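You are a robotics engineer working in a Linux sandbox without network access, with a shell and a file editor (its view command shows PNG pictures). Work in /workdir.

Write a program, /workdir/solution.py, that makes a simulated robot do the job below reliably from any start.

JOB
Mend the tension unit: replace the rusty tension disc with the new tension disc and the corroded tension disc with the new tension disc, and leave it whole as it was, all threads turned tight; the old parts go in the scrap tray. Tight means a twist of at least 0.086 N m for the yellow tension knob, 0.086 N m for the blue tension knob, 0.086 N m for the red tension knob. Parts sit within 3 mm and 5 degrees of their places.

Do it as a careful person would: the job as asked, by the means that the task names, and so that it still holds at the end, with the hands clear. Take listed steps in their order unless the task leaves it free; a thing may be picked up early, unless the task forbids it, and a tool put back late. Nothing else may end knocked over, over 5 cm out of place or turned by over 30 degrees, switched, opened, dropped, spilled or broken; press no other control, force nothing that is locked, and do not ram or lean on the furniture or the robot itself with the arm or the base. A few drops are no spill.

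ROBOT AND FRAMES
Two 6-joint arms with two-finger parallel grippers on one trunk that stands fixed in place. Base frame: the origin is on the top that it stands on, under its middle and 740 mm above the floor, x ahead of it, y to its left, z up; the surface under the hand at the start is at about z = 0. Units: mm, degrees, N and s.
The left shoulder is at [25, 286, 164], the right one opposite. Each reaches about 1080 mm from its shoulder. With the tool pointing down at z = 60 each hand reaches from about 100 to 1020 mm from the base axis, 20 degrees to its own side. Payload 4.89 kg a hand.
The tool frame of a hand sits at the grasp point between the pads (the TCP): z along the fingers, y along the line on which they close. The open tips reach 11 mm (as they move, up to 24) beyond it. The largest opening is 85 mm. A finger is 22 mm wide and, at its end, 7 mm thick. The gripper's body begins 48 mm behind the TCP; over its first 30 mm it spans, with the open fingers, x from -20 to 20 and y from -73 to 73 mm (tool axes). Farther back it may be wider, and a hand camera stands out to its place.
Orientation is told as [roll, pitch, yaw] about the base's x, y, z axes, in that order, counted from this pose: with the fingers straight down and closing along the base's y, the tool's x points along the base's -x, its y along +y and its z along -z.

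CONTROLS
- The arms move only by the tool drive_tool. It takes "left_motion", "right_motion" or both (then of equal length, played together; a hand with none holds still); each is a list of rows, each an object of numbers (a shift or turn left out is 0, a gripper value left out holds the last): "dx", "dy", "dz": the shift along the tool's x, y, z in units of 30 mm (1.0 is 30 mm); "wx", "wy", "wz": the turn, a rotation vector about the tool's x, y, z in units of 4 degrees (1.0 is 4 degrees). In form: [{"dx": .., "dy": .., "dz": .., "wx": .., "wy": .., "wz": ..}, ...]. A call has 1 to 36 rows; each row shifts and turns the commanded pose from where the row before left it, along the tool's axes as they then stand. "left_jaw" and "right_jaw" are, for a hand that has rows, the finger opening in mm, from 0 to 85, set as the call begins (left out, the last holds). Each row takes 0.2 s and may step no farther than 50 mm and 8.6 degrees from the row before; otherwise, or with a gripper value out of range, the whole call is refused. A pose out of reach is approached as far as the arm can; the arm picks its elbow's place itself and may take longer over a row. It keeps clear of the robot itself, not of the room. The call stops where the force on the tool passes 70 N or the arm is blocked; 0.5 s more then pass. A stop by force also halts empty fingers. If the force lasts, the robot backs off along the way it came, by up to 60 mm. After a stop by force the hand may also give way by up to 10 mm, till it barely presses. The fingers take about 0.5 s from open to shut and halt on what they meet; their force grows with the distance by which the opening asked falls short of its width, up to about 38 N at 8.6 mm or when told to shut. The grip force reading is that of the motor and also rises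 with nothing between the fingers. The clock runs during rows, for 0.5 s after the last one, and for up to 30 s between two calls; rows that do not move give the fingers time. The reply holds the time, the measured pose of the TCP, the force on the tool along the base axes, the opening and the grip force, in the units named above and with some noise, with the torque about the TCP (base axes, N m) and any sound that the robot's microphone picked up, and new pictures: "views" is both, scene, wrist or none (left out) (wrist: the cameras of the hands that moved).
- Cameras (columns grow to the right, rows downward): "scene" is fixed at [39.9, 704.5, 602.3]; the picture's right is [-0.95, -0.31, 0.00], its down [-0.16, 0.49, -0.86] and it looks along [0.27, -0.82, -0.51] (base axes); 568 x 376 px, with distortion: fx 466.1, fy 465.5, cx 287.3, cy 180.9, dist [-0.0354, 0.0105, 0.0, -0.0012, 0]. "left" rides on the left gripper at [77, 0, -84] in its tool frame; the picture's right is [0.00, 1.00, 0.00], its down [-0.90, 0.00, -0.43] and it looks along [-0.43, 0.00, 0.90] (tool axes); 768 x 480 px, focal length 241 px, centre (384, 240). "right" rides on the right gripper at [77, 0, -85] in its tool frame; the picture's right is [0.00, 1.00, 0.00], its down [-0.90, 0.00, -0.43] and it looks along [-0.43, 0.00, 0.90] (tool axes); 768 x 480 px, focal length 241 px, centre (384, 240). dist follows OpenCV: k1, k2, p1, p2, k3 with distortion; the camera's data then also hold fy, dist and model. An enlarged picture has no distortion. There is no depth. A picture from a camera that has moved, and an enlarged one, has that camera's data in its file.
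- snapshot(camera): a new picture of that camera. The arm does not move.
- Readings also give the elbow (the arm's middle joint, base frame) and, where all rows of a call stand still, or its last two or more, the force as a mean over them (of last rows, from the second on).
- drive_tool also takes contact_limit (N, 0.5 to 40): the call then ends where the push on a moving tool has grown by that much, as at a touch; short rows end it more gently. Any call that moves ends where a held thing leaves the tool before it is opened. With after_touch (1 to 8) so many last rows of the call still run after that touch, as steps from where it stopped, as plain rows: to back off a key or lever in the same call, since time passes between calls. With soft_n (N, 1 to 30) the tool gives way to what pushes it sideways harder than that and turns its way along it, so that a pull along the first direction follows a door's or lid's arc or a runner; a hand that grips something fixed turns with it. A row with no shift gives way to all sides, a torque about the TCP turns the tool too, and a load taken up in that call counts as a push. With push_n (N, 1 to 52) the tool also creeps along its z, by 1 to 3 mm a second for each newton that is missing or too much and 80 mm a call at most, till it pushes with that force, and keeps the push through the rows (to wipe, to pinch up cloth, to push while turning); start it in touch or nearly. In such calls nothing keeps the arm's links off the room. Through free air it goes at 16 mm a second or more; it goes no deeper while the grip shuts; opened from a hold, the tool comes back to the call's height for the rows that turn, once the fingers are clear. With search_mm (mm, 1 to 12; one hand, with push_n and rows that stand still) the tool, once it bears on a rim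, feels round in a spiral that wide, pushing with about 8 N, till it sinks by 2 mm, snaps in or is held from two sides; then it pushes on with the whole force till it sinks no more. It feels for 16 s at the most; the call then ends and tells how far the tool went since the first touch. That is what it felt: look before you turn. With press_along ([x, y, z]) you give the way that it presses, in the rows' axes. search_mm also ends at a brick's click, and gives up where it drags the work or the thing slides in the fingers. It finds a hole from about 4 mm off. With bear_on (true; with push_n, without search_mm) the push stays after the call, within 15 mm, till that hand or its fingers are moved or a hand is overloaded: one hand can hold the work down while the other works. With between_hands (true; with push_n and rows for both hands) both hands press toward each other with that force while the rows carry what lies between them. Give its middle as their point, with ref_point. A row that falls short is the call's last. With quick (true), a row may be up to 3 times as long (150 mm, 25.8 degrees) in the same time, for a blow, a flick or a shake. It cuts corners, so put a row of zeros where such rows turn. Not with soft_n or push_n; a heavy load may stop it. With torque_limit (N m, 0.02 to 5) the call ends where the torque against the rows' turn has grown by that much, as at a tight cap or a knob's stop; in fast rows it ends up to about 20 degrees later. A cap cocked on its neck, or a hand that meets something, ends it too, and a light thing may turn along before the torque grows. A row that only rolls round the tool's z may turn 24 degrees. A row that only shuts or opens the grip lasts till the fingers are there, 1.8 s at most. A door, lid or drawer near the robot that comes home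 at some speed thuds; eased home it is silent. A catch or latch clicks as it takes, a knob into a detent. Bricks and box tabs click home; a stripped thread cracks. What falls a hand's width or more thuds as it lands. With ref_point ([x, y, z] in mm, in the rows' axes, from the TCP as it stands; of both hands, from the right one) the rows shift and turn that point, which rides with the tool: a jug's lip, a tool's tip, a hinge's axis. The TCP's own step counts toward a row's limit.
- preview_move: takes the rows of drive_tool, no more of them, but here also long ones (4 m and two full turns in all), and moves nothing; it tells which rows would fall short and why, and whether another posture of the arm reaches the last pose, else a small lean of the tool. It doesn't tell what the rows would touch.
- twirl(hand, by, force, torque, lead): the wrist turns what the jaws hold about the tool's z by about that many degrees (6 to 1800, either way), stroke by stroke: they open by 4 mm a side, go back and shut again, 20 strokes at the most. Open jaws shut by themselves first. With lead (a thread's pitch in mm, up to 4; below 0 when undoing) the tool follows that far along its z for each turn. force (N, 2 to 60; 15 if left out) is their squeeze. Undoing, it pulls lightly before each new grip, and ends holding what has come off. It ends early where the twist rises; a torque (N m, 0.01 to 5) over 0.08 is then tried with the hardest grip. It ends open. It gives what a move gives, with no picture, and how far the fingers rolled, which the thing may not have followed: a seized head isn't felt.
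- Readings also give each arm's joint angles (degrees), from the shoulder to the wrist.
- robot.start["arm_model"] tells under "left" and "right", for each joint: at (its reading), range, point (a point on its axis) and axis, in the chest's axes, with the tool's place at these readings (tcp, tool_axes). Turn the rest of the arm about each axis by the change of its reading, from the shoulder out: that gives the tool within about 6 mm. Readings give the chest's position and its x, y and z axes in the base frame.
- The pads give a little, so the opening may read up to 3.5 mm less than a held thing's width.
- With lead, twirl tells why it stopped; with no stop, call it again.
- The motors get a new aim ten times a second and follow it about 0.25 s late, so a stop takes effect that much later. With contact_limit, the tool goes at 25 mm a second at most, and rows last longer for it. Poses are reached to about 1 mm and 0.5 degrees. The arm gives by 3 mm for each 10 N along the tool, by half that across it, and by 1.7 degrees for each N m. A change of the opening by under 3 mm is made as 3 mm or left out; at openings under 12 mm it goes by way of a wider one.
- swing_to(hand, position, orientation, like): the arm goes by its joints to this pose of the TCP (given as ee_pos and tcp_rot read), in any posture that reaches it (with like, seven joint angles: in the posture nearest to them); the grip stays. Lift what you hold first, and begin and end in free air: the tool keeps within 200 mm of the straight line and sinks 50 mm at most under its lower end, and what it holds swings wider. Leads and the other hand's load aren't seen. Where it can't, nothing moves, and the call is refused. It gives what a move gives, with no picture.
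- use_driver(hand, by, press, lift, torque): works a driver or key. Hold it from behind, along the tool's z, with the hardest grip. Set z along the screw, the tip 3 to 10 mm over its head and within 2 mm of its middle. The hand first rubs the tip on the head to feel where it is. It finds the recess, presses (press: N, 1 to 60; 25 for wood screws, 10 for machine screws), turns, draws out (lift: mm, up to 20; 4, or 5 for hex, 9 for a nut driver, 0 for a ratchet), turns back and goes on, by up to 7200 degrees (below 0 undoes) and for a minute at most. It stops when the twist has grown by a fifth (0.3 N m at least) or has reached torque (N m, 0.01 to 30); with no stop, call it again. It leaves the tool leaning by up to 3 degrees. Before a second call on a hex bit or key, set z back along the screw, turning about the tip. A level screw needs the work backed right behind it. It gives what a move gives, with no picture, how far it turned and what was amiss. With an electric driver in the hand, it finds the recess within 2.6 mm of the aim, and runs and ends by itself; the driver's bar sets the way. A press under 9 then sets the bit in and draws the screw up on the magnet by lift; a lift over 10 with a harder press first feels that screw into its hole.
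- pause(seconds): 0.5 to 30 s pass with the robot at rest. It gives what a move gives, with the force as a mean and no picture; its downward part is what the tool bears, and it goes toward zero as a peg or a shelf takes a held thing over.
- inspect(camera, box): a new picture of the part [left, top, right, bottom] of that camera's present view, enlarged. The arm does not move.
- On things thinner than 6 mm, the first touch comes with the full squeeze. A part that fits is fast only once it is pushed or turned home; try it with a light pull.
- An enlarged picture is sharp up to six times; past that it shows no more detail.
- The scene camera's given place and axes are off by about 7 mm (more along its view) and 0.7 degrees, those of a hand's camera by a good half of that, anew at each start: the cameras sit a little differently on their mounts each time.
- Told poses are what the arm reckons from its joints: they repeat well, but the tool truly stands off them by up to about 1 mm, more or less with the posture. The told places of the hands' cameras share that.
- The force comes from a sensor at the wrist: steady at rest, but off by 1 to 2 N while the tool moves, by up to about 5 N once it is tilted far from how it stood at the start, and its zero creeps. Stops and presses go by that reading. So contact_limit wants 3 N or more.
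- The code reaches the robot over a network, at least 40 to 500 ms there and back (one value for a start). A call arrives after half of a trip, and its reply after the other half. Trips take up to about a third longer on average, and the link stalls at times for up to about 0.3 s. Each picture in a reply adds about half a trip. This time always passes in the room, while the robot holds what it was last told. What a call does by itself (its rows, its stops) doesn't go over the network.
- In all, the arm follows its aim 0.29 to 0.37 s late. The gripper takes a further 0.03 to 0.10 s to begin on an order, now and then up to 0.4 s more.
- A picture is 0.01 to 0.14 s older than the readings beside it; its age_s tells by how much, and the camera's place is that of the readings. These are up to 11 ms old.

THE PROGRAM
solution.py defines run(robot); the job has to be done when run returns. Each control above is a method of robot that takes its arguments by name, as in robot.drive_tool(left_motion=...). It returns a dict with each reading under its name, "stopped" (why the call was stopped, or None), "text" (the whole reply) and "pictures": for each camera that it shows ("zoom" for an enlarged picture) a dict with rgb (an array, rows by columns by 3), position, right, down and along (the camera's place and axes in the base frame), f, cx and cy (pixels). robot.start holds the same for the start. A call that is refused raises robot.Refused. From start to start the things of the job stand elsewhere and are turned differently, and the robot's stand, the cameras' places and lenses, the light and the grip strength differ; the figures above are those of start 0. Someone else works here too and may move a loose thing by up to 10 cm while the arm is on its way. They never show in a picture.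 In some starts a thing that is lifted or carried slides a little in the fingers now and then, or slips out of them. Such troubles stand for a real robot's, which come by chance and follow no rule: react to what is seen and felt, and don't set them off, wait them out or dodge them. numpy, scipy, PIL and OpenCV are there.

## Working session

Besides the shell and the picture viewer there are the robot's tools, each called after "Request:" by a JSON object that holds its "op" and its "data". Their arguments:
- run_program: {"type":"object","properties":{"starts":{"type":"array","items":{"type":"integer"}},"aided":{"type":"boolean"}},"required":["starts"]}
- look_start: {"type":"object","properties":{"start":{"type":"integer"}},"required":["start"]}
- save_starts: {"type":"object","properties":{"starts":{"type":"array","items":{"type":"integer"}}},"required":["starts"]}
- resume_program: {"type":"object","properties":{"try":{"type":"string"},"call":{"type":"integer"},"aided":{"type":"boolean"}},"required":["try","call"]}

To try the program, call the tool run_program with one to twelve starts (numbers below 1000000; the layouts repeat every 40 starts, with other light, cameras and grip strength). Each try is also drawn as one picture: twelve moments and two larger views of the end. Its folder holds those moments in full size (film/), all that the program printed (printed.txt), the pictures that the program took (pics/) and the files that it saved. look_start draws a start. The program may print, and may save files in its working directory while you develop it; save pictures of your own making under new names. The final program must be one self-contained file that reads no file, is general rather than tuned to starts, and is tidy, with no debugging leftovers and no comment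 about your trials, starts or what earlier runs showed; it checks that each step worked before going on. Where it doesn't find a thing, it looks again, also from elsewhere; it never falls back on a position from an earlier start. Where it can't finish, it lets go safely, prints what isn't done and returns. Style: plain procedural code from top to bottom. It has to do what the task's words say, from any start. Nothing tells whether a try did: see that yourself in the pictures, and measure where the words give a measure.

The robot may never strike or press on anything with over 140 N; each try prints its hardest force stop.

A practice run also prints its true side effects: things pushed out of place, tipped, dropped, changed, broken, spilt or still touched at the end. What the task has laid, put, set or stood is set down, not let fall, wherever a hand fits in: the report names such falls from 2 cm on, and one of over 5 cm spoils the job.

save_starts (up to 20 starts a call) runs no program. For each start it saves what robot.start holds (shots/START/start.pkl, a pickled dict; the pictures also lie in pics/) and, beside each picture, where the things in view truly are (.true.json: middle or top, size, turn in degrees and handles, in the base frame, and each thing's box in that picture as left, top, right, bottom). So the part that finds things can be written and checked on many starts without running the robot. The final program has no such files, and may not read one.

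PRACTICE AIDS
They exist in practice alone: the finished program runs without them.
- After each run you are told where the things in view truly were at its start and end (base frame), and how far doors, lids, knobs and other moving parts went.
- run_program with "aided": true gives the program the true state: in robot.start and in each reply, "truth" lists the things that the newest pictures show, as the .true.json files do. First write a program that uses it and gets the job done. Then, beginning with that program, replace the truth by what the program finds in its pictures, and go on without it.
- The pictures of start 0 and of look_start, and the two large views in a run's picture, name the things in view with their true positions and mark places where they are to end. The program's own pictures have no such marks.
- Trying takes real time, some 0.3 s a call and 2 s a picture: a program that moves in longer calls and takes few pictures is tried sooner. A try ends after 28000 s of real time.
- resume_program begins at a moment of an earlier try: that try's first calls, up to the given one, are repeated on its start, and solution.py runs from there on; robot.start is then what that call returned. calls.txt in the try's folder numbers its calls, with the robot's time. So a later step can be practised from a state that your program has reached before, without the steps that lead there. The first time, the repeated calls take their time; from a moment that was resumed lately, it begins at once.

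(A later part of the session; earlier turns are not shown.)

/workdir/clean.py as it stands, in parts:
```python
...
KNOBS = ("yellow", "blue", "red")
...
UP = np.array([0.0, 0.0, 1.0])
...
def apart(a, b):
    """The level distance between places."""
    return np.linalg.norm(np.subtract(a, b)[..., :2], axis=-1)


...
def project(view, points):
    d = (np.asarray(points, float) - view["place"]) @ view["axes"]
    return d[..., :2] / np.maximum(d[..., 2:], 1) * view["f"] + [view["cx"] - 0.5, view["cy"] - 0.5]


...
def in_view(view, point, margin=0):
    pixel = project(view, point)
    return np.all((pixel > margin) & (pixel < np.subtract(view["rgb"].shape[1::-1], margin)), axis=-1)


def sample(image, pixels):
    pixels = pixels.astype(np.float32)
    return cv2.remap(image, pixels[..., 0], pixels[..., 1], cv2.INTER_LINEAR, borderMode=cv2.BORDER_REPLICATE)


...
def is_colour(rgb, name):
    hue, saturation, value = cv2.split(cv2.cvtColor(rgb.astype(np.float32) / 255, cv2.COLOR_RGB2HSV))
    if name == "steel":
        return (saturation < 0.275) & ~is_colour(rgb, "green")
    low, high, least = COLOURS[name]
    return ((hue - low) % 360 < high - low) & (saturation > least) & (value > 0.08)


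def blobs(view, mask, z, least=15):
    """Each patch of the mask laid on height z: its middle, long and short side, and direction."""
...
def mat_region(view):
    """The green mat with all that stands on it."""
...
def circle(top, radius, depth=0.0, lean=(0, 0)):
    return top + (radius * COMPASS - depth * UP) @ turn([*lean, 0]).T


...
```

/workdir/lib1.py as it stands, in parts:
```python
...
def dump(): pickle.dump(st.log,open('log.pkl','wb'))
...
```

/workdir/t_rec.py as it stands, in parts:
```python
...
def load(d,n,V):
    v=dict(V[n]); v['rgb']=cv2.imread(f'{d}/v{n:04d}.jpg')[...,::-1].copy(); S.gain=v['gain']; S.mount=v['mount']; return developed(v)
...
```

Request:
{"op": "run_program", "data": {"starts": [25,26,27,28,29,30,31,32,34,35,36,37], "aided": true}}

```text
start 25: the program ran to its end; ended at 1251 s after 701 calls; force stops 0; side effects: none; picture: runs/024_start25/film.png
truly, at the start (base frame, mm): tension disc middle [320.0, -160.0, 23.0], turned -90.0 degrees; tension disc middle [220.0, 75.0, 59.0], turned -90.0 degrees; tension spring middle [220.0, 75.0, 70.0], turned -90.0 degrees; tension disc middle [220.0, 10.0, 55.0], turned -90.0 degrees; tension disc middle [220.0, 10.0, 59.0], turned -90.0 degrees; tension spring middle [220.0, 10.0, 70.0], turned -90.0 degrees; tension disc middle [320.0, -230.0, 23.0], turned -90.0 degrees; tension disc middle [220.0, -55.0, 59.0], turned -90.0 degrees; tension spring middle [220.0, -55.0, 70.0], turned -90.0 degrees; yellow tension knob middle [220.0, 75.0, 87.0], turned -90.0 degrees; blue tension knob middle [220.0, 10.0, 87.0], turned -90.0 degrees; red tension knob middle [220.0, -55.0, 87.0], turned -90.0 degrees; rusty tension disc middle [220.0, 75.0, 55.0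], turned -90.0 degrees; tray top [240.0, 225.0, 13.0], turned 0.0 degrees; tension unit leaflet middle [543.0, 125.0, 133.0], turned -91.0 degrees; scrap tray middle [240.0, 225.0, 20.0], turned 0.0 degrees
truly, at the end (base frame, mm): tension disc middle [221.0, 75.0, 55.0], turned -90.0 degrees; tension disc middle [221.0, 75.0, 59.0], turned -89.0 degrees; tension spring middle [222.0, 75.0, 70.0], turned -95.0 degrees; tension disc middle [221.0, 10.0, 55.0], turned -90.0 degrees; tension disc middle [221.0, 10.0, 59.0], turned -90.0 degrees; tension spring middle [221.0, 10.0, 70.0], turned -90.0 degrees; tension disc middle [220.0, -55.0, 55.0], turned -90.0 degrees; tension disc middle [221.0, -55.0, 59.0], turned -90.0 degrees; tension spring middle [221.0, -55.0, 70.0], turned -90.0 degrees; yellow tension knob middle [221.0, 75.0, 87.0], turned 118.0 degrees; blue tension knob middle [221.0, 10.0, 87.0], turned -92.0 degrees; red tension knob middle [221.0, -55.0, 87.0], turned 132.0 degrees; rusty tension disc middle [279.0, 225.0, 15.0], turned -90.0 degrees; corroded tension disc middle [241.0, 226.0, 15.0], turned -90.0 degrees; tray top [241.0, 225.0, 13.0], turned 0.0 degrees; tension bracket middle [221.0, 10.0, 50.0], turned -90.0 degrees
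The rusty disc lies in the scrap tray.
Looking again: the yellow post's spring is not where it was.
The yellow knob holds a twist of 0.17 N m.
The corroded disc lies in the scrap tray.
The red knob holds a twist of 0.17 N m.
The unit has been moved.
The blue knob holds a twist of 0.17 N m.
The tension unit is mended.

start 26: the program ran to its end; ended at 1075 s after 678 calls; force stops 0; side effects: none; picture: runs/024_start26/film.png
truly, at the start (base frame, mm): tension disc middle [320.0, -210.0, 23.0], turned -90.0 degrees; tension disc middle [220.0, 25.0, 59.0], turned -90.0 degrees; tension spring middle [220.0, 25.0, 70.0], turned -90.0 degrees; tension disc middle [220.0, -40.0, 59.0], turned -90.0 degrees; tension spring middle [220.0, -40.0, 70.0], turned -90.0 degrees; tension disc middle [320.0, -280.0, 23.0], turned -90.0 degrees; tension disc middle [220.0, -105.0, 59.0], turned -90.0 degrees; tension spring middle [220.0, -105.0, 70.0], turned -90.0 degrees; yellow tension knob middle [220.0, 25.0, 87.0], turned -90.0 degrees; blue tension knob middle [220.0, -40.0, 87.0], turned -90.0 degrees; red tension knob middle [220.0, -105.0, 87.0], turned -90.0 degrees; rusty tension disc middle [220.0, 25.0, 55.0], turned -90.0 degrees; tray top [240.0, 175.0, 13.0], turned 0.0 degrees; tension unit leaflet middle [529.0, -14.0, 133.0], turned -94.0 degrees; repair board middle [260.0, -40.0, 15.0], turned -90.0 degrees
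truly, at the end (base frame, mm): tension disc middle [220.0, 24.0, 55.0], turned -90.0 degrees; tension disc middle [220.0, 25.0, 59.0], turned -90.0 degrees; tension spring middle [221.0, 25.0, 70.0], turned -90.0 degrees; tension disc middle [220.0, -41.0, 59.0], turned -90.0 degrees; tension spring middle [220.0, -41.0, 70.0], turned -90.0 degrees; tension disc middle [220.0, -105.0, 55.0], turned -90.0 degrees; tension disc middle [220.0, -105.0, 59.0], turned -90.0 degrees; tension spring middle [220.0, -105.0, 70.0], turned -90.0 degrees; yellow tension knob middle [220.0, 24.0, 87.0], turned 128.0 degrees; blue tension knob middle [220.0, -41.0, 87.0], turned -93.0 degrees; red tension knob middle [220.0, -106.0, 87.0], turned 136.0 degrees; rusty tension disc middle [278.0, 175.0, 15.0], turned -92.0 degrees; corroded tension disc middle [238.0, 176.0, 15.0], turned -90.0 degrees; tray top [240.0, 175.0, 13.0], turned 0.0 degrees; tension bracket middle [220.0, -41.0, 50.0], turned -90.0 degrees; repair board middle [260.0, -40.0, 15.0], turned -90.0 degrees
The rusty disc lies in the scrap tray.
The yellow knob holds a twist of 0.17 N m.
The corroded disc lies in the scrap tray.
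The red knob holds a twist of 0.17 N m.
The blue knob holds a twist of 0.17 N m.
The tension unit is mended.

start 27: the program ran to its end; ended at 1148 s after 672 calls; force stops 0; side effects: none; picture: runs/024_start27/film.png
truly, at the start (base frame, mm): tension disc middle [320.0, -160.0, 23.0], turned -90.0 degrees; tension disc middle [220.0, 75.0, 59.0], turned -90.0 degrees; tension disc middle [220.0, 10.0, 59.0], turned -90.0 degrees; tension disc middle [320.0, -230.0, 23.0], turned -90.0 degrees; tension disc middle [220.0, -55.0, 59.0], turned -90.0 degrees; yellow tension knob middle [220.0, 75.0, 87.0], turned -90.0 degrees; blue tension knob middle [220.0, 10.0, 87.0], turned -90.0 degrees; red tension knob middle [220.0, -55.0, 87.0], turned -90.0 degrees; tray top [240.0, 225.0, 13.0], turned 0.0 degrees; tension unit leaflet middle [526.0, -30.0, 133.0], turned -92.0 degrees; scrap tray middle [240.0, 225.0, 20.0], turned 0.0 degrees
truly, at the end (base frame, mm): tension disc middle [220.0, 75.0, 55.0], turned -90.0 degrees; tension disc middle [220.0, 75.0, 59.0], turned -90.0 degrees; tension spring middle [221.0, 75.0, 70.0], turned -90.0 degrees; tension disc middle [220.0, 10.0, 59.0], turned -90.0 degrees; tension disc middle [220.0, -55.0, 55.0], turned -90.0 degrees; tension disc middle [220.0, -54.0, 59.0], turned -90.0 degrees; tension spring middle [221.0, -54.0, 70.0], turned -90.0 degrees; yellow tension knob middle [220.0, 75.0, 87.0], turned 121.0 degrees; blue tension knob middle [220.0, 10.0, 87.0], turned -95.0 degrees; red tension knob middle [220.0, -55.0, 87.0], turned 126.0 degrees; rusty tension disc middle [277.0, 225.0, 15.0], turned -90.0 degrees; corroded tension disc middle [239.0, 225.0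, 15.0], turned -90.0 degrees; tray top [240.0, 225.0, 13.0], turned 0.0 degrees; tension bracket middle [220.0, 10.0, 50.0], turned -90.0 degrees; repair board middle [260.0, 10.0, 15.0], turned -90.0 degrees; scrap tray middle [240.0, 225.0, 20.0], turned 0.0 degrees
The rusty disc lies in the scrap tray.
The yellow knob holds a twist of 0.17 N m.
The corroded disc lies in the scrap tray.
The red knob holds a twist of 0.17 N m.
The blue knob holds a twist of 0.17 N m.
The tension unit is mended.

start 28: the program ran to its end; ended at 1148 s after 695 calls; force stops 0; side effects: none; picture: runs/024_start28/film.png
truly, at the start (base frame, mm): tension disc middle [370.0, -210.0, 23.0], turned -90.0 degrees; tension disc middle [270.0, 25.0, 59.0], turned -90.0 degrees; tension disc middle [270.0, -40.0, 59.0], turned -90.0 degrees; tension disc middle [370.0, -280.0, 23.0], turned -90.0 degrees; tension disc middle [270.0, -105.0, 59.0], turned -90.0 degrees; yellow tension knob middle [270.0, 25.0, 87.0], turned -90.0 degrees; blue tension knob middle [270.0, -40.0, 87.0], turned -90.0 degrees; red tension knob middle [270.0, -105.0, 87.0], turned -90.0 degrees; tray top [290.0, 175.0, 13.0], turned 0.0 degrees; tension unit leaflet middle [578.0, -111.0, 133.0], turned -89.0 degrees; scrap tray middle [290.0, 175.0, 20.0], turned 0.0 degrees; repair board middle [310.0, -40.0, 15.0], turned -90.0 degrees; tension bracket middle [270.0, -40.0, 50.0], turned -90.0 degrees
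truly, at the end (base frame, mm): tension disc middle [271.0, 25.0, 55.0], turned -90.0 degrees; tension disc middle [270.0, 25.0, 59.0], turned -90.0 degrees; tension spring middle [271.0, 25.0, 70.0], turned -90.0 degrees; tension disc middle [271.0, -40.0, 59.0], turned -90.0 degrees; tension disc middle [271.0, -105.0, 55.0], turned -90.0 degrees; tension disc middle [271.0, -105.0, 59.0], turned -90.0 degrees; tension spring middle [271.0, -105.0, 70.0], turned -90.0 degrees; yellow tension knob middle [271.0, 25.0, 87.0], turned 130.0 degrees; blue tension knob middle [271.0, -40.0, 87.0], turned -92.0 degrees; red tension knob middle [270.0, -105.0, 87.0], turned 139.0 degrees; rusty tension disc middle [329.0, 174.0, 15.0], turned -90.0 degrees; corroded tension disc middle [290.0, 175.0, 15.0], turned -90.0 degrees; tray top [291.0, 175.0, 13.0], turned 0.0 degrees; tension bracket middle [271.0, -40.0, 50.0], turned -90.0 degrees; repair board middle [311.0, -40.0, 15.0], turned -90.0 degrees; scrap tray middle [291.0, 175.0, 20.0], turned 0.0 degrees
The rusty disc lies in the scrap tray.
The yellow knob holds a twist of 0.17 N m.
The corroded disc lies in the scrap tray.
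The red knob holds a twist of 0.17 N m.
The blue knob holds a twist of 0.17 N m.
The tension unit is mended.

start 29: the program ran to its end; ended at 1082 s after 703 calls; force stops 0; side effects: none; picture: runs/024_start29/film.png
truly, at the start (base frame, mm): tension disc middle [370.0, -110.0, 23.0], turned -90.0 degrees; tension disc middle [270.0, 125.0, 59.0], turned -90.0 degrees; tension spring middle [270.0, 125.0, 70.0], turned -90.0 degrees; tension disc middle [270.0, 60.0, 55.0], turned -90.0 degrees; tension disc middle [270.0, 60.0, 59.0], turned -90.0 degrees; tension spring middle [270.0, 60.0, 70.0], turned -90.0 degrees; tension disc middle [370.0, -180.0, 23.0], turned -90.0 degrees; tension disc middle [270.0, -5.0, 59.0], turned -90.0 degrees; tension spring middle [270.0, -5.0, 70.0], turned -90.0 degrees; yellow tension knob middle [270.0, 125.0, 87.0], turned -90.0 degrees; blue tension knob middle [270.0, 60.0, 87.0], turned -90.0 degrees; red tension knob middle [270.0, -5.0, 87.0], turned -90.0 degrees; rusty tension disc middle [270.0, 125.0, 55.0], turned -90.0 degrees; tray top [290.0, 275.0, 13.0], turned 0.0 degrees; tension unit leaflet middle [572.0, 53.0, 133.0], turned -92.0 degrees; scrap tray middle [290.0, 275.0, 20.0], turned 0.0 degrees
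truly, at the end (base frame, mm): tension disc middle [270.0, 126.0, 55.0], turned -91.0 degrees; tension disc middle [270.0, 126.0, 59.0], turned -92.0 degrees; tension spring middle [271.0, 126.0, 70.0], turned -91.0 degrees; tension disc middle [270.0, 60.0, 55.0], turned -90.0 degrees; tension disc middle [270.0, 60.0, 59.0], turned -90.0 degrees; tension spring middle [270.0, 60.0, 70.0], turned -90.0 degrees; tension disc middle [270.0, -5.0, 55.0], turned -90.0 degrees; tension disc middle [270.0, -4.0, 59.0], turned -90.0 degrees; tension spring middle [271.0, -5.0, 70.0], turned -90.0 degrees; yellow tension knob middle [270.0, 125.0, 87.0], turned 122.0 degrees; blue tension knob middle [270.0, 60.0, 87.0], turned -92.0 degrees; red tension knob middle [270.0, -5.0, 87.0], turned 132.0 degrees; rusty tension disc middle [328.0, 275.0, 15.0], turned -89.0 degrees; corroded tension disc middle [288.0, 276.0, 15.0], turned -90.0 degrees; tray top [290.0, 275.0, 13.0], turned 0.0 degrees; tension bracket middle [270.0, 60.0, 50.0], turned -90.0 degrees
The rusty disc lies in the scrap tray.
The yellow knob holds a twist of 0.17 N m.
The corroded disc lies in the scrap tray.
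Looking again: the red knob is not where it was.
The red knob holds a twist of 0.17 N m.
The blue knob holds a twist of 0.17 N m.
The tension unit is mended.

start 30: the program ran to its end; ended at 1074 s after 671 calls; force stops 0; side effects: none; picture: runs/024_start30/film.png
truly, at the start (base frame, mm): tension disc middle [370.0, -60.0, 23.0], turned -90.0 degrees; tension disc middle [270.0, 175.0, 59.0], turned -90.0 degrees; tension spring middle [270.0, 175.0, 70.0], turned -90.0 degrees; tension disc middle [270.0, 110.0, 55.0], turned -90.0 degrees; tension disc middle [270.0, 110.0, 59.0], turned -90.0 degrees; tension spring middle [270.0, 110.0, 70.0], turned -90.0 degrees; tension disc middle [370.0, -130.0, 23.0], turned -90.0 degrees; tension disc middle [270.0, 45.0, 59.0], turned -90.0 degrees; tension spring middle [270.0, 45.0, 70.0], turned -90.0 degrees; yellow tension knob middle [270.0, 175.0, 87.0], turned -90.0 degrees; blue tension knob middle [270.0, 110.0, 87.0], turned -90.0 degrees; red tension knob middle [270.0, 45.0, 87.0], turned -90.0 degrees; rusty tension disc middle [270.0, 175.0, 55.0], turned -90.0 degrees; corroded tension disc middle [270.0, 45.0, 55.0], turned -90.0 degrees; tray top [290.0, 325.0, 13.0], turned 0.0 degrees; tension unit leaflet middle [571.0, 162.0, 133.0], turned -88.0 degrees
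truly, at the end (base frame, mm): tension disc middle [269.0, 174.0, 55.0], turned -90.0 degrees; tension disc middle [269.0, 175.0, 59.0], turned -90.0 degrees; tension spring middle [269.0, 174.0, 70.0], turned -90.0 degrees; tension disc middle [269.0, 109.0, 55.0], turned -90.0 degrees; tension disc middle [269.0, 109.0, 59.0], turned -90.0 degrees; tension spring middle [269.0, 109.0, 70.0], turned -90.0 degrees; tension disc middle [270.0, 45.0, 55.0], turned -90.0 degrees; tension disc middle [269.0, 45.0, 59.0], turned -90.0 degrees; tension spring middle [270.0, 44.0, 70.0], turned -90.0 degrees; yellow tension knob middle [269.0, 174.0, 87.0], turned 123.0 degrees; blue tension knob middle [269.0, 109.0, 87.0], turned -92.0 degrees; red tension knob middle [269.0, 44.0, 87.0], turned 131.0 degrees; rusty tension disc middle [327.0, 325.0, 15.0], turned -90.0 degrees; corroded tension disc middle [287.0, 324.0, 15.0], turned -90.0 degrees; tray top [290.0, 325.0, 13.0], turned 0.0 degrees; tension bracket middle [269.0, 109.0, 50.0], turned -90.0 degrees
The rusty disc lies in the scrap tray.
The yellow knob holds a twist of 0.17 N m.
The corroded disc lies in the scrap tray.
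The red knob holds a twist of 0.17 N m.
The blue knob holds a twist of 0.17 N m.
The tension unit is mended.

start 31: the program ran to its end; ended at 1379 s after 784 calls; force stops 0; side effects: none; picture: runs/024_start31/film.png
truly, at the start (base frame, mm): tension disc middle [420.0, -60.0, 23.0], turned -90.0 degrees; tension disc middle [320.0, 175.0, 59.0], turned -90.0 degrees; tension spring middle [320.0, 175.0, 70.0], turned -90.0 degrees; tension disc middle [320.0, 110.0, 55.0], turned -90.0 degrees; tension disc middle [320.0, 110.0, 59.0], turned -90.0 degrees; tension spring middle [320.0, 110.0, 70.0], turned -90.0 degrees; tension disc middle [420.0, -130.0, 23.0], turned -90.0 degrees; tension disc middle [320.0, 45.0, 59.0], turned -90.0 degrees; tension spring middle [320.0, 45.0, 70.0], turned -90.0 degrees; yellow tension knob middle [320.0, 175.0, 87.0], turned -90.0 degrees; blue tension knob middle [320.0, 110.0, 87.0], turned -90.0 degrees; red tension knob middle [320.0, 45.0, 87.0], turned -90.0 degrees; rusty tension disc middle [320.0, 175.0, 55.0], turned -90.0 degrees; corroded tension disc middle [320.0, 45.0, 55.0], turned -90.0 degrees; tray top [340.0, 325.0, 13.0], turned 0.0 degrees; tension unit leaflet middle [637.0, 132.0, 133.0], turned -90.0 degrees
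truly, at the end (base frame, mm): tension disc middle [320.0, 176.0, 55.0], turned -34.0 degrees; tension disc middle [320.0, 176.0, 59.0], turned -90.0 degrees; tension spring middle [320.0, 175.0, 70.0], turned -90.0 degrees; tension disc middle [320.0, 110.0, 55.0], turned -90.0 degrees; tension disc middle [320.0, 110.0, 59.0], turned -90.0 degrees; tension spring middle [320.0, 110.0, 70.0], turned -90.0 degrees; tension disc middle [319.0, 45.0, 55.0], turned -91.0 degrees; tension disc middle [320.0, 45.0, 59.0], turned -90.0 degrees; tension spring middle [320.0, 45.0, 70.0], turned -90.0 degrees; yellow tension knob middle [320.0, 175.0, 87.0], turned 133.0 degrees; blue tension knob middle [320.0, 110.0, 87.0], turned -92.0 degrees; red tension knob middle [320.0, 45.0, 87.0], turned -119.0 degrees; rusty tension disc middle [375.0, 324.0, 15.0], turned -90.0 degrees; corroded tension disc middle [339.0, 326.0, 15.0], turned -90.0 degrees; tray top [340.0, 325.0, 13.0], turned 0.0 degrees; tension bracket middle [320.0, 110.0, 50.0], turned -90.0 degrees
The rusty disc lies in the scrap tray.
Looking again: the new disc has slipped out of the fingers.
Looking again: the yellow knob is not where it was.
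The yellow knob holds a twist of 0.17 N m.
Looking again: the red knob has slipped out of the fingers.
The corroded disc lies in the scrap tray.
The red knob holds a twist of 0.17 N m.
The blue knob holds a twist of 0.17 N m.
The tension unit is mended.

start 32: the program crashed; ended at 21 s after 19 calls; force stops 0; side effects: none; picture: runs/024_start32/film.png
truly, at the start (base frame, mm): tension disc middle [320.0, -210.0, 23.0], turned -90.0 degrees; tension disc middle [220.0, 25.0, 59.0], turned -90.0 degrees; tension disc middle [220.0, -40.0, 59.0], turned -90.0 degrees; tension disc middle [320.0, -280.0, 23.0], turned -90.0 degrees; tension disc middle [220.0, -105.0, 59.0], turned -90.0 degrees; yellow tension knob middle [220.0, 25.0, 87.0], turned -90.0 degrees; blue tension knob middle [220.0, -40.0, 87.0], turned -90.0 degrees; red tension knob middle [220.0, -105.0, 87.0], turned -90.0 degrees; tray top [240.0, 175.0, 13.0], turned 0.0 degrees; tension unit leaflet middle [516.0, -89.0, 133.0], turned -91.0 degrees
truly, at the end (base frame, mm): tension disc middle [320.0, -210.0, 23.0], turned -90.0 degrees; tension disc middle [220.0, 25.0, 59.0], turned -90.0 degrees; tension spring middle [220.0, 25.0, 70.0], turned -90.0 degrees; tension disc middle [220.0, -40.0, 55.0], turned -90.0 degrees; tension disc middle [220.0, -40.0, 59.0], turned -90.0 degrees; tension spring middle [220.0, -40.0, 70.0], turned -90.0 degrees; tension disc middle [320.0, -280.0, 23.0], turned -90.0 degrees; tension disc middle [220.0, -105.0, 59.0], turned -90.0 degrees; tension spring middle [220.0, -105.0, 70.0], turned -90.0 degrees; yellow tension knob middle [220.0, 25.0, 87.0], turned -90.0 degrees; blue tension knob middle [220.0, -40.0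, 87.0], turned -90.0 degrees; red tension knob middle [220.0, -105.0, 87.0], turned -90.0 degrees; rusty tension disc middle [220.0, 25.0, 55.0], turned -90.0 degrees; corroded tension disc middle [220.0, -105.0, 55.0], turned -90.0 degrees; tray top [240.0, 175.0, 13.0], turned 0.0 degrees; scrap tray middle [240.0, 175.0, 20.0], turned 0.0 degrees
Traceback (most recent call last):
  File "solution.py", line 1101, in survey
    note_unit(find_unit())
              ~~~~~~~~~^^
  File "solution.py", line 1202, in w
    try: r=fn(*a,**k)
           ~~^^^^^^^^
  File "solution.py", line 504, in find_unit
    raise Trouble("the tension unit was not found")
<run_path>.Trouble: the tension unit was not found

During handling of the above exception, another exception occurred:

Traceback (most recent call last):
  File "solution.py", line 1235, in run
    try: _run(spy)
         ~~~~^^^^^
  File "solution.py", line 1176, in run
    mend(to_do)
    ~~~~^^^^^^^
  File "solution.py", line 1145, in mend
    old, new_discs = survey()
                     ~~~~~~^^
  File "solution.py", line 1202, in w
    try: r=fn(*a,**k)
           ~~^^^^^^^^
  File "solution.py", line 1111, in survey
    rise()
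    ~~~~^^
  File "solution.py", line 195, in rise
    if S.aim["right"][0][2] < S.high - 1:
                              ^^^^^^
AttributeError: 'types.SimpleNamespace' object has no attribute 'high'

start 34: the program ran to its end; ended at 1192 s after 697 calls; force stops 0; side effects: none; picture: runs/024_start34/film.png
truly, at the start (base frame, mm): tension disc middle [320.0, -210.0, 23.0], turned -90.0 degrees; tension disc middle [220.0, 25.0, 59.0], turned -90.0 degrees; tension spring middle [220.0, 25.0, 70.0], turned -90.0 degrees; tension disc middle [220.0, -40.0, 59.0], turned -90.0 degrees; tension spring middle [220.0, -40.0, 70.0], turned -90.0 degrees; tension disc middle [320.0, -280.0, 23.0], turned -90.0 degrees; tension disc middle [220.0, -105.0, 59.0], turned -90.0 degrees; tension spring middle [220.0, -105.0, 70.0], turned -90.0 degrees; yellow tension knob middle [220.0, 25.0, 87.0], turned -90.0 degrees; blue tension knob middle [220.0, -40.0, 87.0], turned -90.0 degrees; red tension knob middle [220.0, -105.0, 87.0], turned -90.0 degrees; rusty tension disc middle [220.0, 25.0, 55.0], turned -90.0 degrees; tray top [240.0, 175.0, 13.0], turned 0.0 degrees; tension unit leaflet middle [536.0, 40.0, 133.0], turned -91.0 degrees; repair board middle [260.0, -40.0, 15.0], turned -90.0 degrees
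truly, at the end (base frame, mm): tension disc middle [220.0, 26.0, 55.0], turned -90.0 degrees; tension disc middle [220.0, 26.0, 59.0], turned -90.0 degrees; tension spring middle [221.0, 26.0, 70.0], turned -90.0 degrees; tension disc middle [220.0, -39.0, 59.0], turned -90.0 degrees; tension spring middle [220.0, -39.0, 70.0], turned -90.0 degrees; tension disc middle [220.0, -104.0, 55.0], turned -90.0 degrees; tension disc middle [221.0, -105.0, 59.0], turned -90.0 degrees; tension spring middle [221.0, -105.0, 70.0], turned -90.0 degrees; yellow tension knob middle [220.0, 26.0, 87.0], turned 119.0 degrees; blue tension knob middle [220.0, -39.0, 87.0], turned -100.0 degrees; red tension knob middle [220.0, -104.0, 87.0], turned 138.0 degrees; rusty tension disc middle [277.0, 176.0, 15.0], turned -90.0 degrees; corroded tension disc middle [239.0, 176.0, 15.0], turned -90.0 degrees; tray top [240.0, 175.0, 13.0], turned 0.0 degrees; tension bracket middle [220.0, -39.0, 50.0], turned -90.0 degrees; repair board middle [260.0, -39.0, 15.0], turned -90.0 degrees
The rusty disc lies in the scrap tray.
The yellow knob holds a twist of 0.17 N m.
The corroded disc lies in the scrap tray.
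The red knob holds a twist of 0.17 N m.
The blue knob holds a twist of 0.17 N m.
The tension unit is mended.

start 35: the program ran to its end; ended at 386 s after 221 calls; force stops 0; side effects: none; picture: runs/024_start35/film.png
truly, at the start (base frame, mm): tension disc middle [320.0, -160.0, 23.0], turned -90.0 degrees; tension disc middle [220.0, 75.0, 59.0], turned -90.0 degrees; tension spring middle [220.0, 75.0, 70.0], turned -90.0 degrees; tension disc middle [220.0, 10.0, 55.0], turned -90.0 degrees; tension disc middle [220.0, 10.0, 59.0], turned -90.0 degrees; tension spring middle [220.0, 10.0, 70.0], turned -90.0 degrees; tension disc middle [320.0, -230.0, 23.0], turned -90.0 degrees; tension disc middle [220.0, -55.0, 59.0], turned -90.0 degrees; tension spring middle [220.0, -55.0, 70.0], turned -90.0 degrees; yellow tension knob middle [220.0, 75.0, 87.0], turned -90.0 degrees; blue tension knob middle [220.0, 10.0, 87.0], turned -90.0 degrees; red tension knob middle [220.0, -55.0, 87.0], turned -90.0 degrees; rusty tension disc middle [220.0, 75.0, 55.0], turned -90.0 degrees; corroded tension disc middle [220.0, -55.0, 55.0], turned -90.0 degrees; tray top [240.0, 225.0, 13.0], turned 0.0 degrees; tension unit leaflet middle [526.0, 0.0, 133.0], turned -91.0 degrees
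truly, at the end (base frame, mm): tension disc middle [320.0, -160.0, 23.0], turned -90.0 degrees; tension disc middle [219.0, 126.0, 23.0], turned 80.0 degrees; tension spring middle [331.0, 68.0, 18.0], turned -90.0 degrees; tension disc middle [220.0, 10.0, 55.0], turned -90.0 degrees; tension disc middle [220.0, 10.0, 59.0], turned -90.0 degrees; tension spring middle [220.0, 10.0, 70.0], turned -90.0 degrees; tension disc middle [320.0, -230.0, 23.0], turned -90.0 degrees; tension disc middle [220.0, -55.0, 59.0], turned -90.0 degrees; tension spring middle [220.0, -55.0, 70.0], turned -90.0 degrees; yellow tension knob middle [334.0, 11.0, 17.0], turned 131.0 degrees; blue tension knob middle [220.0, 10.0, 87.0], turned -90.0 degrees; red tension knob middle [220.0, -55.0, 87.0], turned -90.0 degrees; rusty tension disc middle [220.0, 75.0, 55.0], turned -90.0 degrees; corroded tension disc middle [220.0, -55.0, 55.0], turned -90.0 degrees; tray top [240.0, 225.0, 13.0], turned 0.0 degrees; scrap tray middle [240.0, 225.0, 20.0], turned 0.0 degrees
Looking again: the yellow post's upper disc has slipped out of the fingers.
Stopped: the yellow post's upper disc was not found again. Not done: replacing the rusty disc, replacing the corroded disc, checking that all knobs are tight.

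start 36: the program ran to its end; ended at 1095 s after 681 calls; force stops 0; side effects: none; picture: runs/024_start36/film.png
truly, at the start (base frame, mm): tension disc middle [370.0, -210.0, 23.0], turned -90.0 degrees; tension disc middle [270.0, 25.0, 59.0], turned -90.0 degrees; tension spring middle [270.0, 25.0, 70.0], turned -90.0 degrees; tension disc middle [270.0, -40.0, 55.0], turned -90.0 degrees; tension disc middle [270.0, -40.0, 59.0], turned -90.0 degrees; tension spring middle [270.0, -40.0, 70.0], turned -90.0 degrees; tension disc middle [370.0, -280.0, 23.0], turned -90.0 degrees; tension disc middle [270.0, -105.0, 59.0], turned -90.0 degrees; tension spring middle [270.0, -105.0, 70.0], turned -90.0 degrees; yellow tension knob middle [270.0, 25.0, 87.0], turned -90.0 degrees; blue tension knob middle [270.0, -40.0, 87.0], turned -90.0 degrees; red tension knob middle [270.0, -105.0, 87.0], turned -90.0 degrees; rusty tension disc middle [270.0, 25.0, 55.0], turned -90.0 degrees; tray top [290.0, 175.0, 13.0], turned 0.0 degrees; tension unit leaflet middle [582.0, -20.0, 133.0], turned -85.0 degrees; scrap tray middle [290.0, 175.0, 20.0], turned 0.0 degrees
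truly, at the end (base frame, mm): tension disc middle [270.0, 25.0, 55.0], turned -90.0 degrees; tension disc middle [270.0, 25.0, 59.0], turned -90.0 degrees; tension spring middle [270.0, 25.0, 70.0], turned -90.0 degrees; tension disc middle [270.0, -40.0, 55.0], turned -90.0 degrees; tension disc middle [270.0, -40.0, 59.0], turned -90.0 degrees; tension spring middle [270.0, -40.0, 70.0], turned -90.0 degrees; tension disc middle [270.0, -105.0, 55.0], turned -90.0 degrees; tension disc middle [269.0, -105.0, 59.0], turned -98.0 degrees; tension spring middle [270.0, -105.0, 70.0], turned -90.0 degrees; yellow tension knob middle [270.0, 25.0, 87.0], turned 133.0 degrees; blue tension knob middle [270.0, -40.0, 87.0], turned -93.0 degrees; red tension knob middle [270.0, -105.0, 87.0], turned 147.0 degrees; rusty tension disc middle [329.0, 175.0, 15.0], turned -90.0 degrees; corroded tension disc middle [289.0, 175.0, 15.0], turned -90.0 degrees; tray top [290.0, 175.0, 13.0], turned 0.0 degrees; tension bracket middle [270.0, -40.0, 50.0], turned -90.0 degrees
The rusty disc lies in the scrap tray.
Looking again: the yellow knob is not where it was.
The yellow knob holds a twist of 0.17 N m.
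The corroded disc lies in the scrap tray.
The red knob holds a twist of 0.17 N m.
The blue knob holds a twist of 0.17 N m.
The tension unit is mended.

start 37: the program ran to its end; ended at 1218 s after 688 calls; force stops 0; side effects: none; picture: runs/024_start37/film.png
truly, at the start (base frame, mm): tension disc middle [420.0, -110.0, 23.0], turned -90.0 degrees; tension disc middle [320.0, 125.0, 59.0], turned -90.0 degrees; tension spring middle [320.0, 125.0, 70.0], turned -90.0 degrees; tension disc middle [320.0, 60.0, 55.0], turned -90.0 degrees; tension disc middle [320.0, 60.0, 59.0], turned -90.0 degrees; tension spring middle [320.0, 60.0, 70.0], turned -90.0 degrees; tension disc middle [420.0, -180.0, 23.0], turned -90.0 degrees; tension disc middle [320.0, -5.0, 59.0], turned -90.0 degrees; tension spring middle [320.0, -5.0, 70.0], turned -90.0 degrees; yellow tension knob middle [320.0, 125.0, 87.0], turned -90.0 degrees; blue tension knob middle [320.0, 60.0, 87.0], turned -90.0 degrees; red tension knob middle [320.0, -5.0, 87.0], turned -90.0 degrees; rusty tension disc middle [320.0, 125.0, 55.0], turned -90.0 degrees; corroded tension disc middle [320.0, -5.0, 55.0], turned -90.0 degrees; tray top [340.0, 275.0, 13.0], turned 0.0 degrees; tension unit leaflet middle [621.0, 74.0, 133.0], turned -92.0 degrees
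truly, at the end (base frame, mm): tension disc middle [321.0, 124.0, 55.0], turned -90.0 degrees; tension disc middle [320.0, 124.0, 59.0], turned -90.0 degrees; tension spring middle [321.0, 125.0, 70.0], turned -90.0 degrees; tension disc middle [320.0, 59.0, 55.0], turned -90.0 degrees; tension disc middle [320.0, 59.0, 59.0], turned -90.0 degrees; tension spring middle [320.0, 59.0, 70.0], turned -90.0 degrees; tension disc middle [320.0, -5.0, 55.0], turned -90.0 degrees; tension disc middle [320.0, -5.0, 59.0], turned -90.0 degrees; tension spring middle [321.0, -6.0, 70.0], turned -90.0 degrees; yellow tension knob middle [320.0, 124.0, 87.0], turned 125.0 degrees; blue tension knob middle [320.0, 59.0, 87.0], turned -94.0 degrees; red tension knob middle [320.0, -6.0, 87.0], turned 137.0 degrees; rusty tension disc middle [376.0, 274.0, 15.0], turned -91.0 degrees; corroded tension disc middle [337.0, 276.0, 15.0], turned -90.0 degrees; tray top [340.0, 275.0, 13.0], turned 0.0 degrees; tension bracket middle [320.0, 59.0, 50.0], turned -90.0 degrees
The rusty disc lies in the scrap tray.
The yellow knob holds a twist of 0.17 N m.
The corroded disc lies in the scrap tray.
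The red knob holds a twist of 0.17 N m.
The blue knob holds a twist of 0.17 N m.
The tension unit is mended.
```

```bash
cd /workdir; python3 - <<'E'
exec(open('t_rec.py').read().split("if __name__")[0])
d='runs/024_start32'; V=pickle.load(open(d+'/views.pkl','rb'))
ns=sorted(V); print(ns)
for n in ns[:4]:
    v=load(d,n,V); mat=mat_region(v); g=v['rgb'][mat&is_colour(v['rgb'],'green')]
    print(n,V[n]['gain'].round(2),len(g),np.median(g,0) if len(g) else None,[(nm,[(b.place[:2].round().tolist(),round(b.short),round(b.long)) for b in blobs(v,is_colour(v['rgb'],nm)&mat,95)]) for nm in KNOBS])
a=cv2.imread(f'{d}/v{ns[0]:04d}.jpg'); v=load(d,ns[1],V); b=v['rgb'][...,::-1].copy(); b[~mat_region(v)]//=2
d='runs/024_start35'; V=pickle.load(open(d+'/views.pkl','rb')); c=np.array([219,126,23.])
def crop(n):
    v=load(d,n,V); p=project(v,c); r=int(45*v['f']/np.linalg.norm(v['place']-c))
    M=np.float32([[160/r,0,160-p[0]*160/r],[0,160/r,160-p[1]*160/r]]); return cv2.warpAffine(v['rgb'][...,::-1],M,(320,320))
cand=[n for n in sorted(V) if in_view(load(d,n,V),c,20) and any(t['name']=='tension disc' and apart(t['centre'],c)<4 for t in V[n]['truth'] or [])]
print(cand,[t for t in V[cand[0]]['truth'] if apart(t.get('centre',[0,0,0]),c)<4])
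cv2.imwrite('v/f.png',np.vstack([cv2.resize(np.hstack([a,b]),(1280,400)),np.hstack([crop(n) for n in (cand*4)[:4]])]))
E
grep -n -B6 -m1 "has slipped" runs/024_start35/log.txt | cut -c1-200; grep -E "places_like\(\) =" runs/024_start35/log.txt | cut -c1-130
```

```text
[3, 4, 6, 7, 9, 10, 12, 13, 15, 16, 18, 19]
3 [1. 1. 1.] 65749 [56. 89. 66.] [('yellow', [([198.0, 25.0], 4, 20)]), ('blue', [([198.0, -29.0], 3, 19)]), ('red', [([220.0, -98.0], 22, 26), ([198.0, -82.0], 4, 21), ([236.0, 143.0], 92, 121)])]
4 [1.   1.11 1.2 ] 67267 [58. 99. 81.] [('yellow', [([198.0, 26.0], 2, 16)]), ('blue', [([226.0, -35.0], 9, 20), ([198.0, -29.0], 4, 21)]), ('red', [([220.0, -98.0], 21, 25), ([198.0, -82.0], 3, 20), ([236.0, 143.0], 91, 121)])]
6 [1.   1.11 1.2 ] 67389 [ 67. 117.  95.] [('yellow', [([219.0, 25.0], 25, 32), ([197.0, -7.0], 4, 20)]), ('blue', [([219.0, -39.0], 23, 29), ([198.0, -60.0], 5, 21)]), ('red', [([198.0, -114.0], 3, 19), ([236.0, 105.0], 99, 121)])]
7 [1.   1.12 1.21] 67553 [ 73. 128. 105.] [('yellow', [([218.0, 24.0], 25, 32), ([197.0, -7.0], 3, 19)]), ('blue', [([219.0, -39.0], 23, 28), ([197.0, -60.0], 5, 21)]), ('red', [([197.0, -114.0], 2, 18), ([236.0, 105.0], 99, 120)])]
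[188, 192, 194, 197, 199, 201, 204, 208, 210, 211, 213, 216, 219, 220] [{'name': 'tension disc', 'centre': [219.0, 126.0, 23.0], 'size': [30.0, 30.0, 4.0], 'yaw': 80.0, 'tilt': 114, 'foot_top_z': [8.0, 39.0]}]
112-    set_down() = True
113-  > pick({name=yellow post's upper disc, top=[220.47, 75.11, 60.75], axis=[0.0, 0.0, 1.0], offset=None}) t=288.9
114-    reach_for({name=yellow post's upper disc, top=[220.47, 75.11, 60.75], axis=[0.0, 0.0, 1.0], offset=None}, 4.400) = True
115-    . #181 t=310.1 [220.8, 75.6, 79.9] [0.1, -0.1, -0.3] F [0.7, -0.1, 0.4] gap 30.0 
116-  > park({name=yellow post's upper disc, top=[220.47, 75.11, 60.75], axis=[0.0, 0.0, 1.0], offset=[0.36, -0.53, 19.15]}) t=310.1
117-    . #182 t=312.4 [220.6, 75.4, 134.3] [0.1, -0.1, -0.3] F [0.3, 0.3, -0.8] gap 20.8 ght hand): the held thing left the tool; the commanded pose is now the
118:  ! park Lost("the yellow post's upper disc has slipped out of the fingers")
    places_like() = [[194.27, 102.11, 42.84]]
    places_like() = []
    places_like() = []
    places_like() = []
    places_like() = []
```

View /workdir/v/f.png

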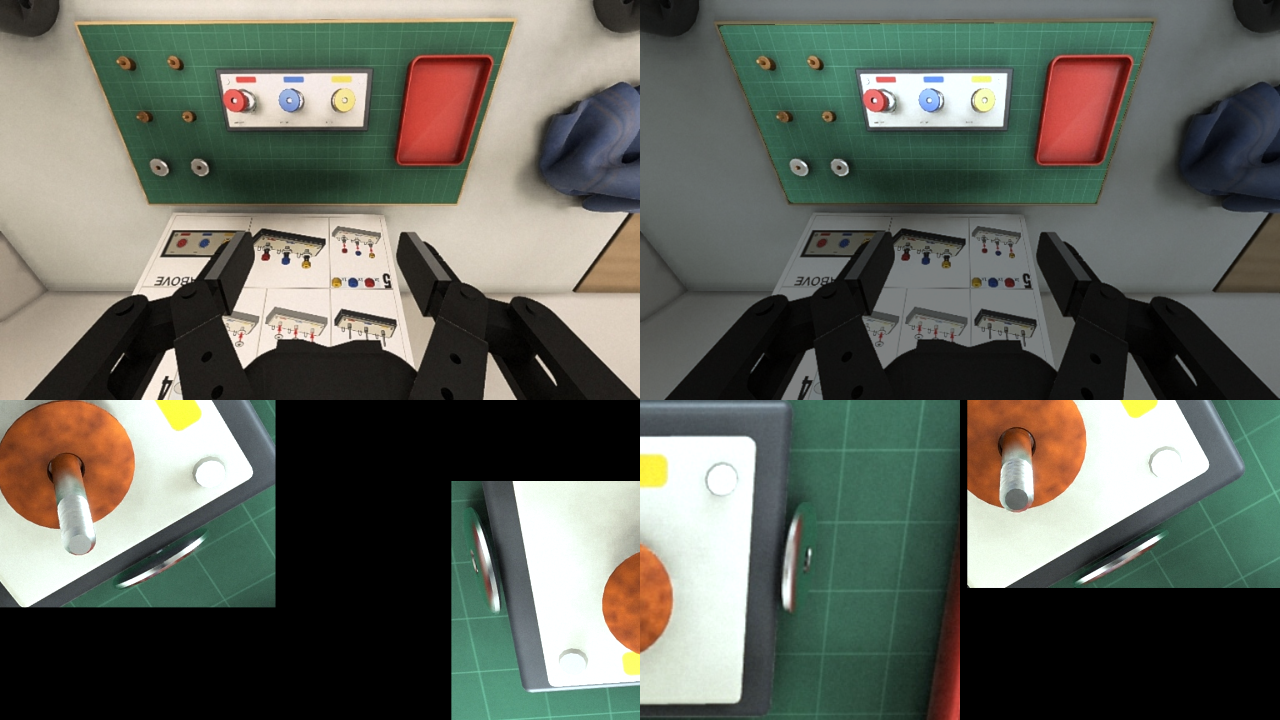

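```bash
cd /workdir && cat > t_c2.py <<'E'
exec(open('t_rec.py').read().split("if __name__")[0])
seen=set(); out={k:[] for k in KNOBS+('plate','base','tray')}; W=[]
for d in sorted(glob.glob('runs/0[12]*_start*'),reverse=True):
    s=d.split('start')[1]
    try: V=pickle.load(open(d+'/views.pkl','rb'))
    except Exception: continue
    if s in seen or not V or 'gain' not in V[min(V)]: continue
    T=[t for n in sorted(V)[:3] for t in V[n].get('truth') or [] if t['name']=='blue tension knob']
    if not T: continue
    seen.add(s); c=np.array(T[0]['centre'],float)+UP*8
    for n in [n for n in sorted(V)[1:] if V[n]['f']<250][:(12 if s=='32' else 3)]:
        v=load(d,n,V); W.append((d,n,c))
        for k,p in (('yellow',circle(c+[0,65,0],7.5)),('blue',circle(c,7.5)),('red',circle(c-[0,65,0],7.5)),('plate',circle(c+[0,32,-56],4)),('base',circle(c+[-39,0,-60],0.5)),('tray',circle(c+[20,215,-82],25))):
            if in_view(v,p,3).all():
                h=np.median(cv2.cvtColor(sample(v['rgb'],project(v,p)[None]).astype(np.float32)/255,cv2.COLOR_RGB2HSV)[0],0)
                out[k].append((round(float(h[1]),2),int((h[0]+60)%360-60),round(float(h[2]),2),s))
pickle.dump(W,open('v/wide.pkl','wb'))
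print(len(seen),len(W))
for k,o in out.items():
    o.sort(); print(k,'hue',min(x[1] for x in o),max(x[1] for x in o),o[:7] if k not in('plate','base') else o[-5:])
d='runs/024_start35'; V=pickle.load(open(d+'/views.pkl','rb'))
for n in sorted(V):
    if n>185:
        v=load(d,n,V); val=v['rgb'].max(-1)
        print(n,round(v['f']),[(b.place[:2].round().tolist(),round(b.long),round(b.short),round(b.angle)) for b in blobs(v,is_colour(v['rgb'],'steel')&(val>150),35) if 12<b.long<36 and b.short<0.4*b.long][:5])
E
python3 t_c2.py
```

```text
32 104
yellow hue 43 71 [(0.28, 54, 0.91, '26'), (0.28, 63, 0.99, '32'), (0.29, 62, 1.0, '32'), (0.32, 59, 0.98, '18'), (0.32, 61, 1.0, '32'), (0.36, 71, 1.0, '11'), (0.42, 60, 1.0, '6')]
blue hue 209 223 [(0.24, 214, 0.84, '18'), (0.32, 221, 0.85, '26'), (0.36, 209, 0.94, '6'), (0.36, 215, 0.97, '32'), (0.38, 214, 0.99, '11'), (0.4, 213, 1.0, '15'), (0.4, 217, 0.77, '25')]
red hue -39 230 [(0.25, 29, 0.73, '18'), (0.27, 1, 1.0, '18'), (0.3, -4, 0.99, '32'), (0.31, 9, 0.93, '18'), (0.34, -3, 0.97, '32'), (0.34, 1, 0.98, '6'), (0.36, -39, 0.81, '11')]
plate hue 55 223 [(0.73, 221, 0.47, '16'), (0.73, 222, 0.78, '8'), (0.74, 219, 1.0, '10'), (0.74, 219, 1.0, '10'), (0.74, 221, 0.57, '16')]
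base hue 29 222 [(0.33, 159, 0.34, '19'), (0.37, 159, 0.32, '19'), (0.41, 157, 0.27, '26'), (0.41, 222, 0.9, '25'), (0.42, 219, 0.88, '25')]
tray hue 1 4 [(0.54, 1, 0.92, '32'), (0.54, 2, 0.95, '32'), (0.55, 2, 0.87, '32'), (0.56, 2, 0.86, '32'), (0.57, 3, 1.0, '1'), (0.58, 3, 0.99, '1'), (0.59, 3, 0.94, '1')]
188 1446 [([212.0, 120.0], 13, 2, 6), ([180.0, 93.0], 34, 1, 90)]
190 1446 []
192 1446 [([229.0, 121.0], 13, 2, 2)]
194 723 [([217.0, 121.0], 22, 2, 0)]
197 1446 [([218.0, 120.0], 24, 2, 0)]
199 1446 [([220.0, 121.0], 22, 5, 8)]
201 1446 [([186.0, 67.0], 26, 8, 9), ([220.0, 121.0], 21, 3, 1)]
204 1446 [([212.0, 121.0], 14, 2, 6), ([180.0, 93.0], 34, 1, 91)]
206 1446 []
208 1446 [([228.0, 121.0], 14, 2, 1)]
210 241 []
211 578 [([218.0, 121.0], 24, 3, 1)]
213 241 []
214 578 []
216 241 [([329.0, -264.0], 21, 3, 180)]
217 578 []
219 241 [([432.0, 656.0], 27, 8, 59), ([258.0, 505.0], 19, 6, 17), ([254.0, 485.0], 26, 4, 46), ([227.0, 564.0], 15, 3, 82)]
220 578 [([255.0, 292.0], 24, 1, 0), ([221.0, 121.0], 18, 3, 2), ([180.0, 103.0], 30, 1, 90)]
```

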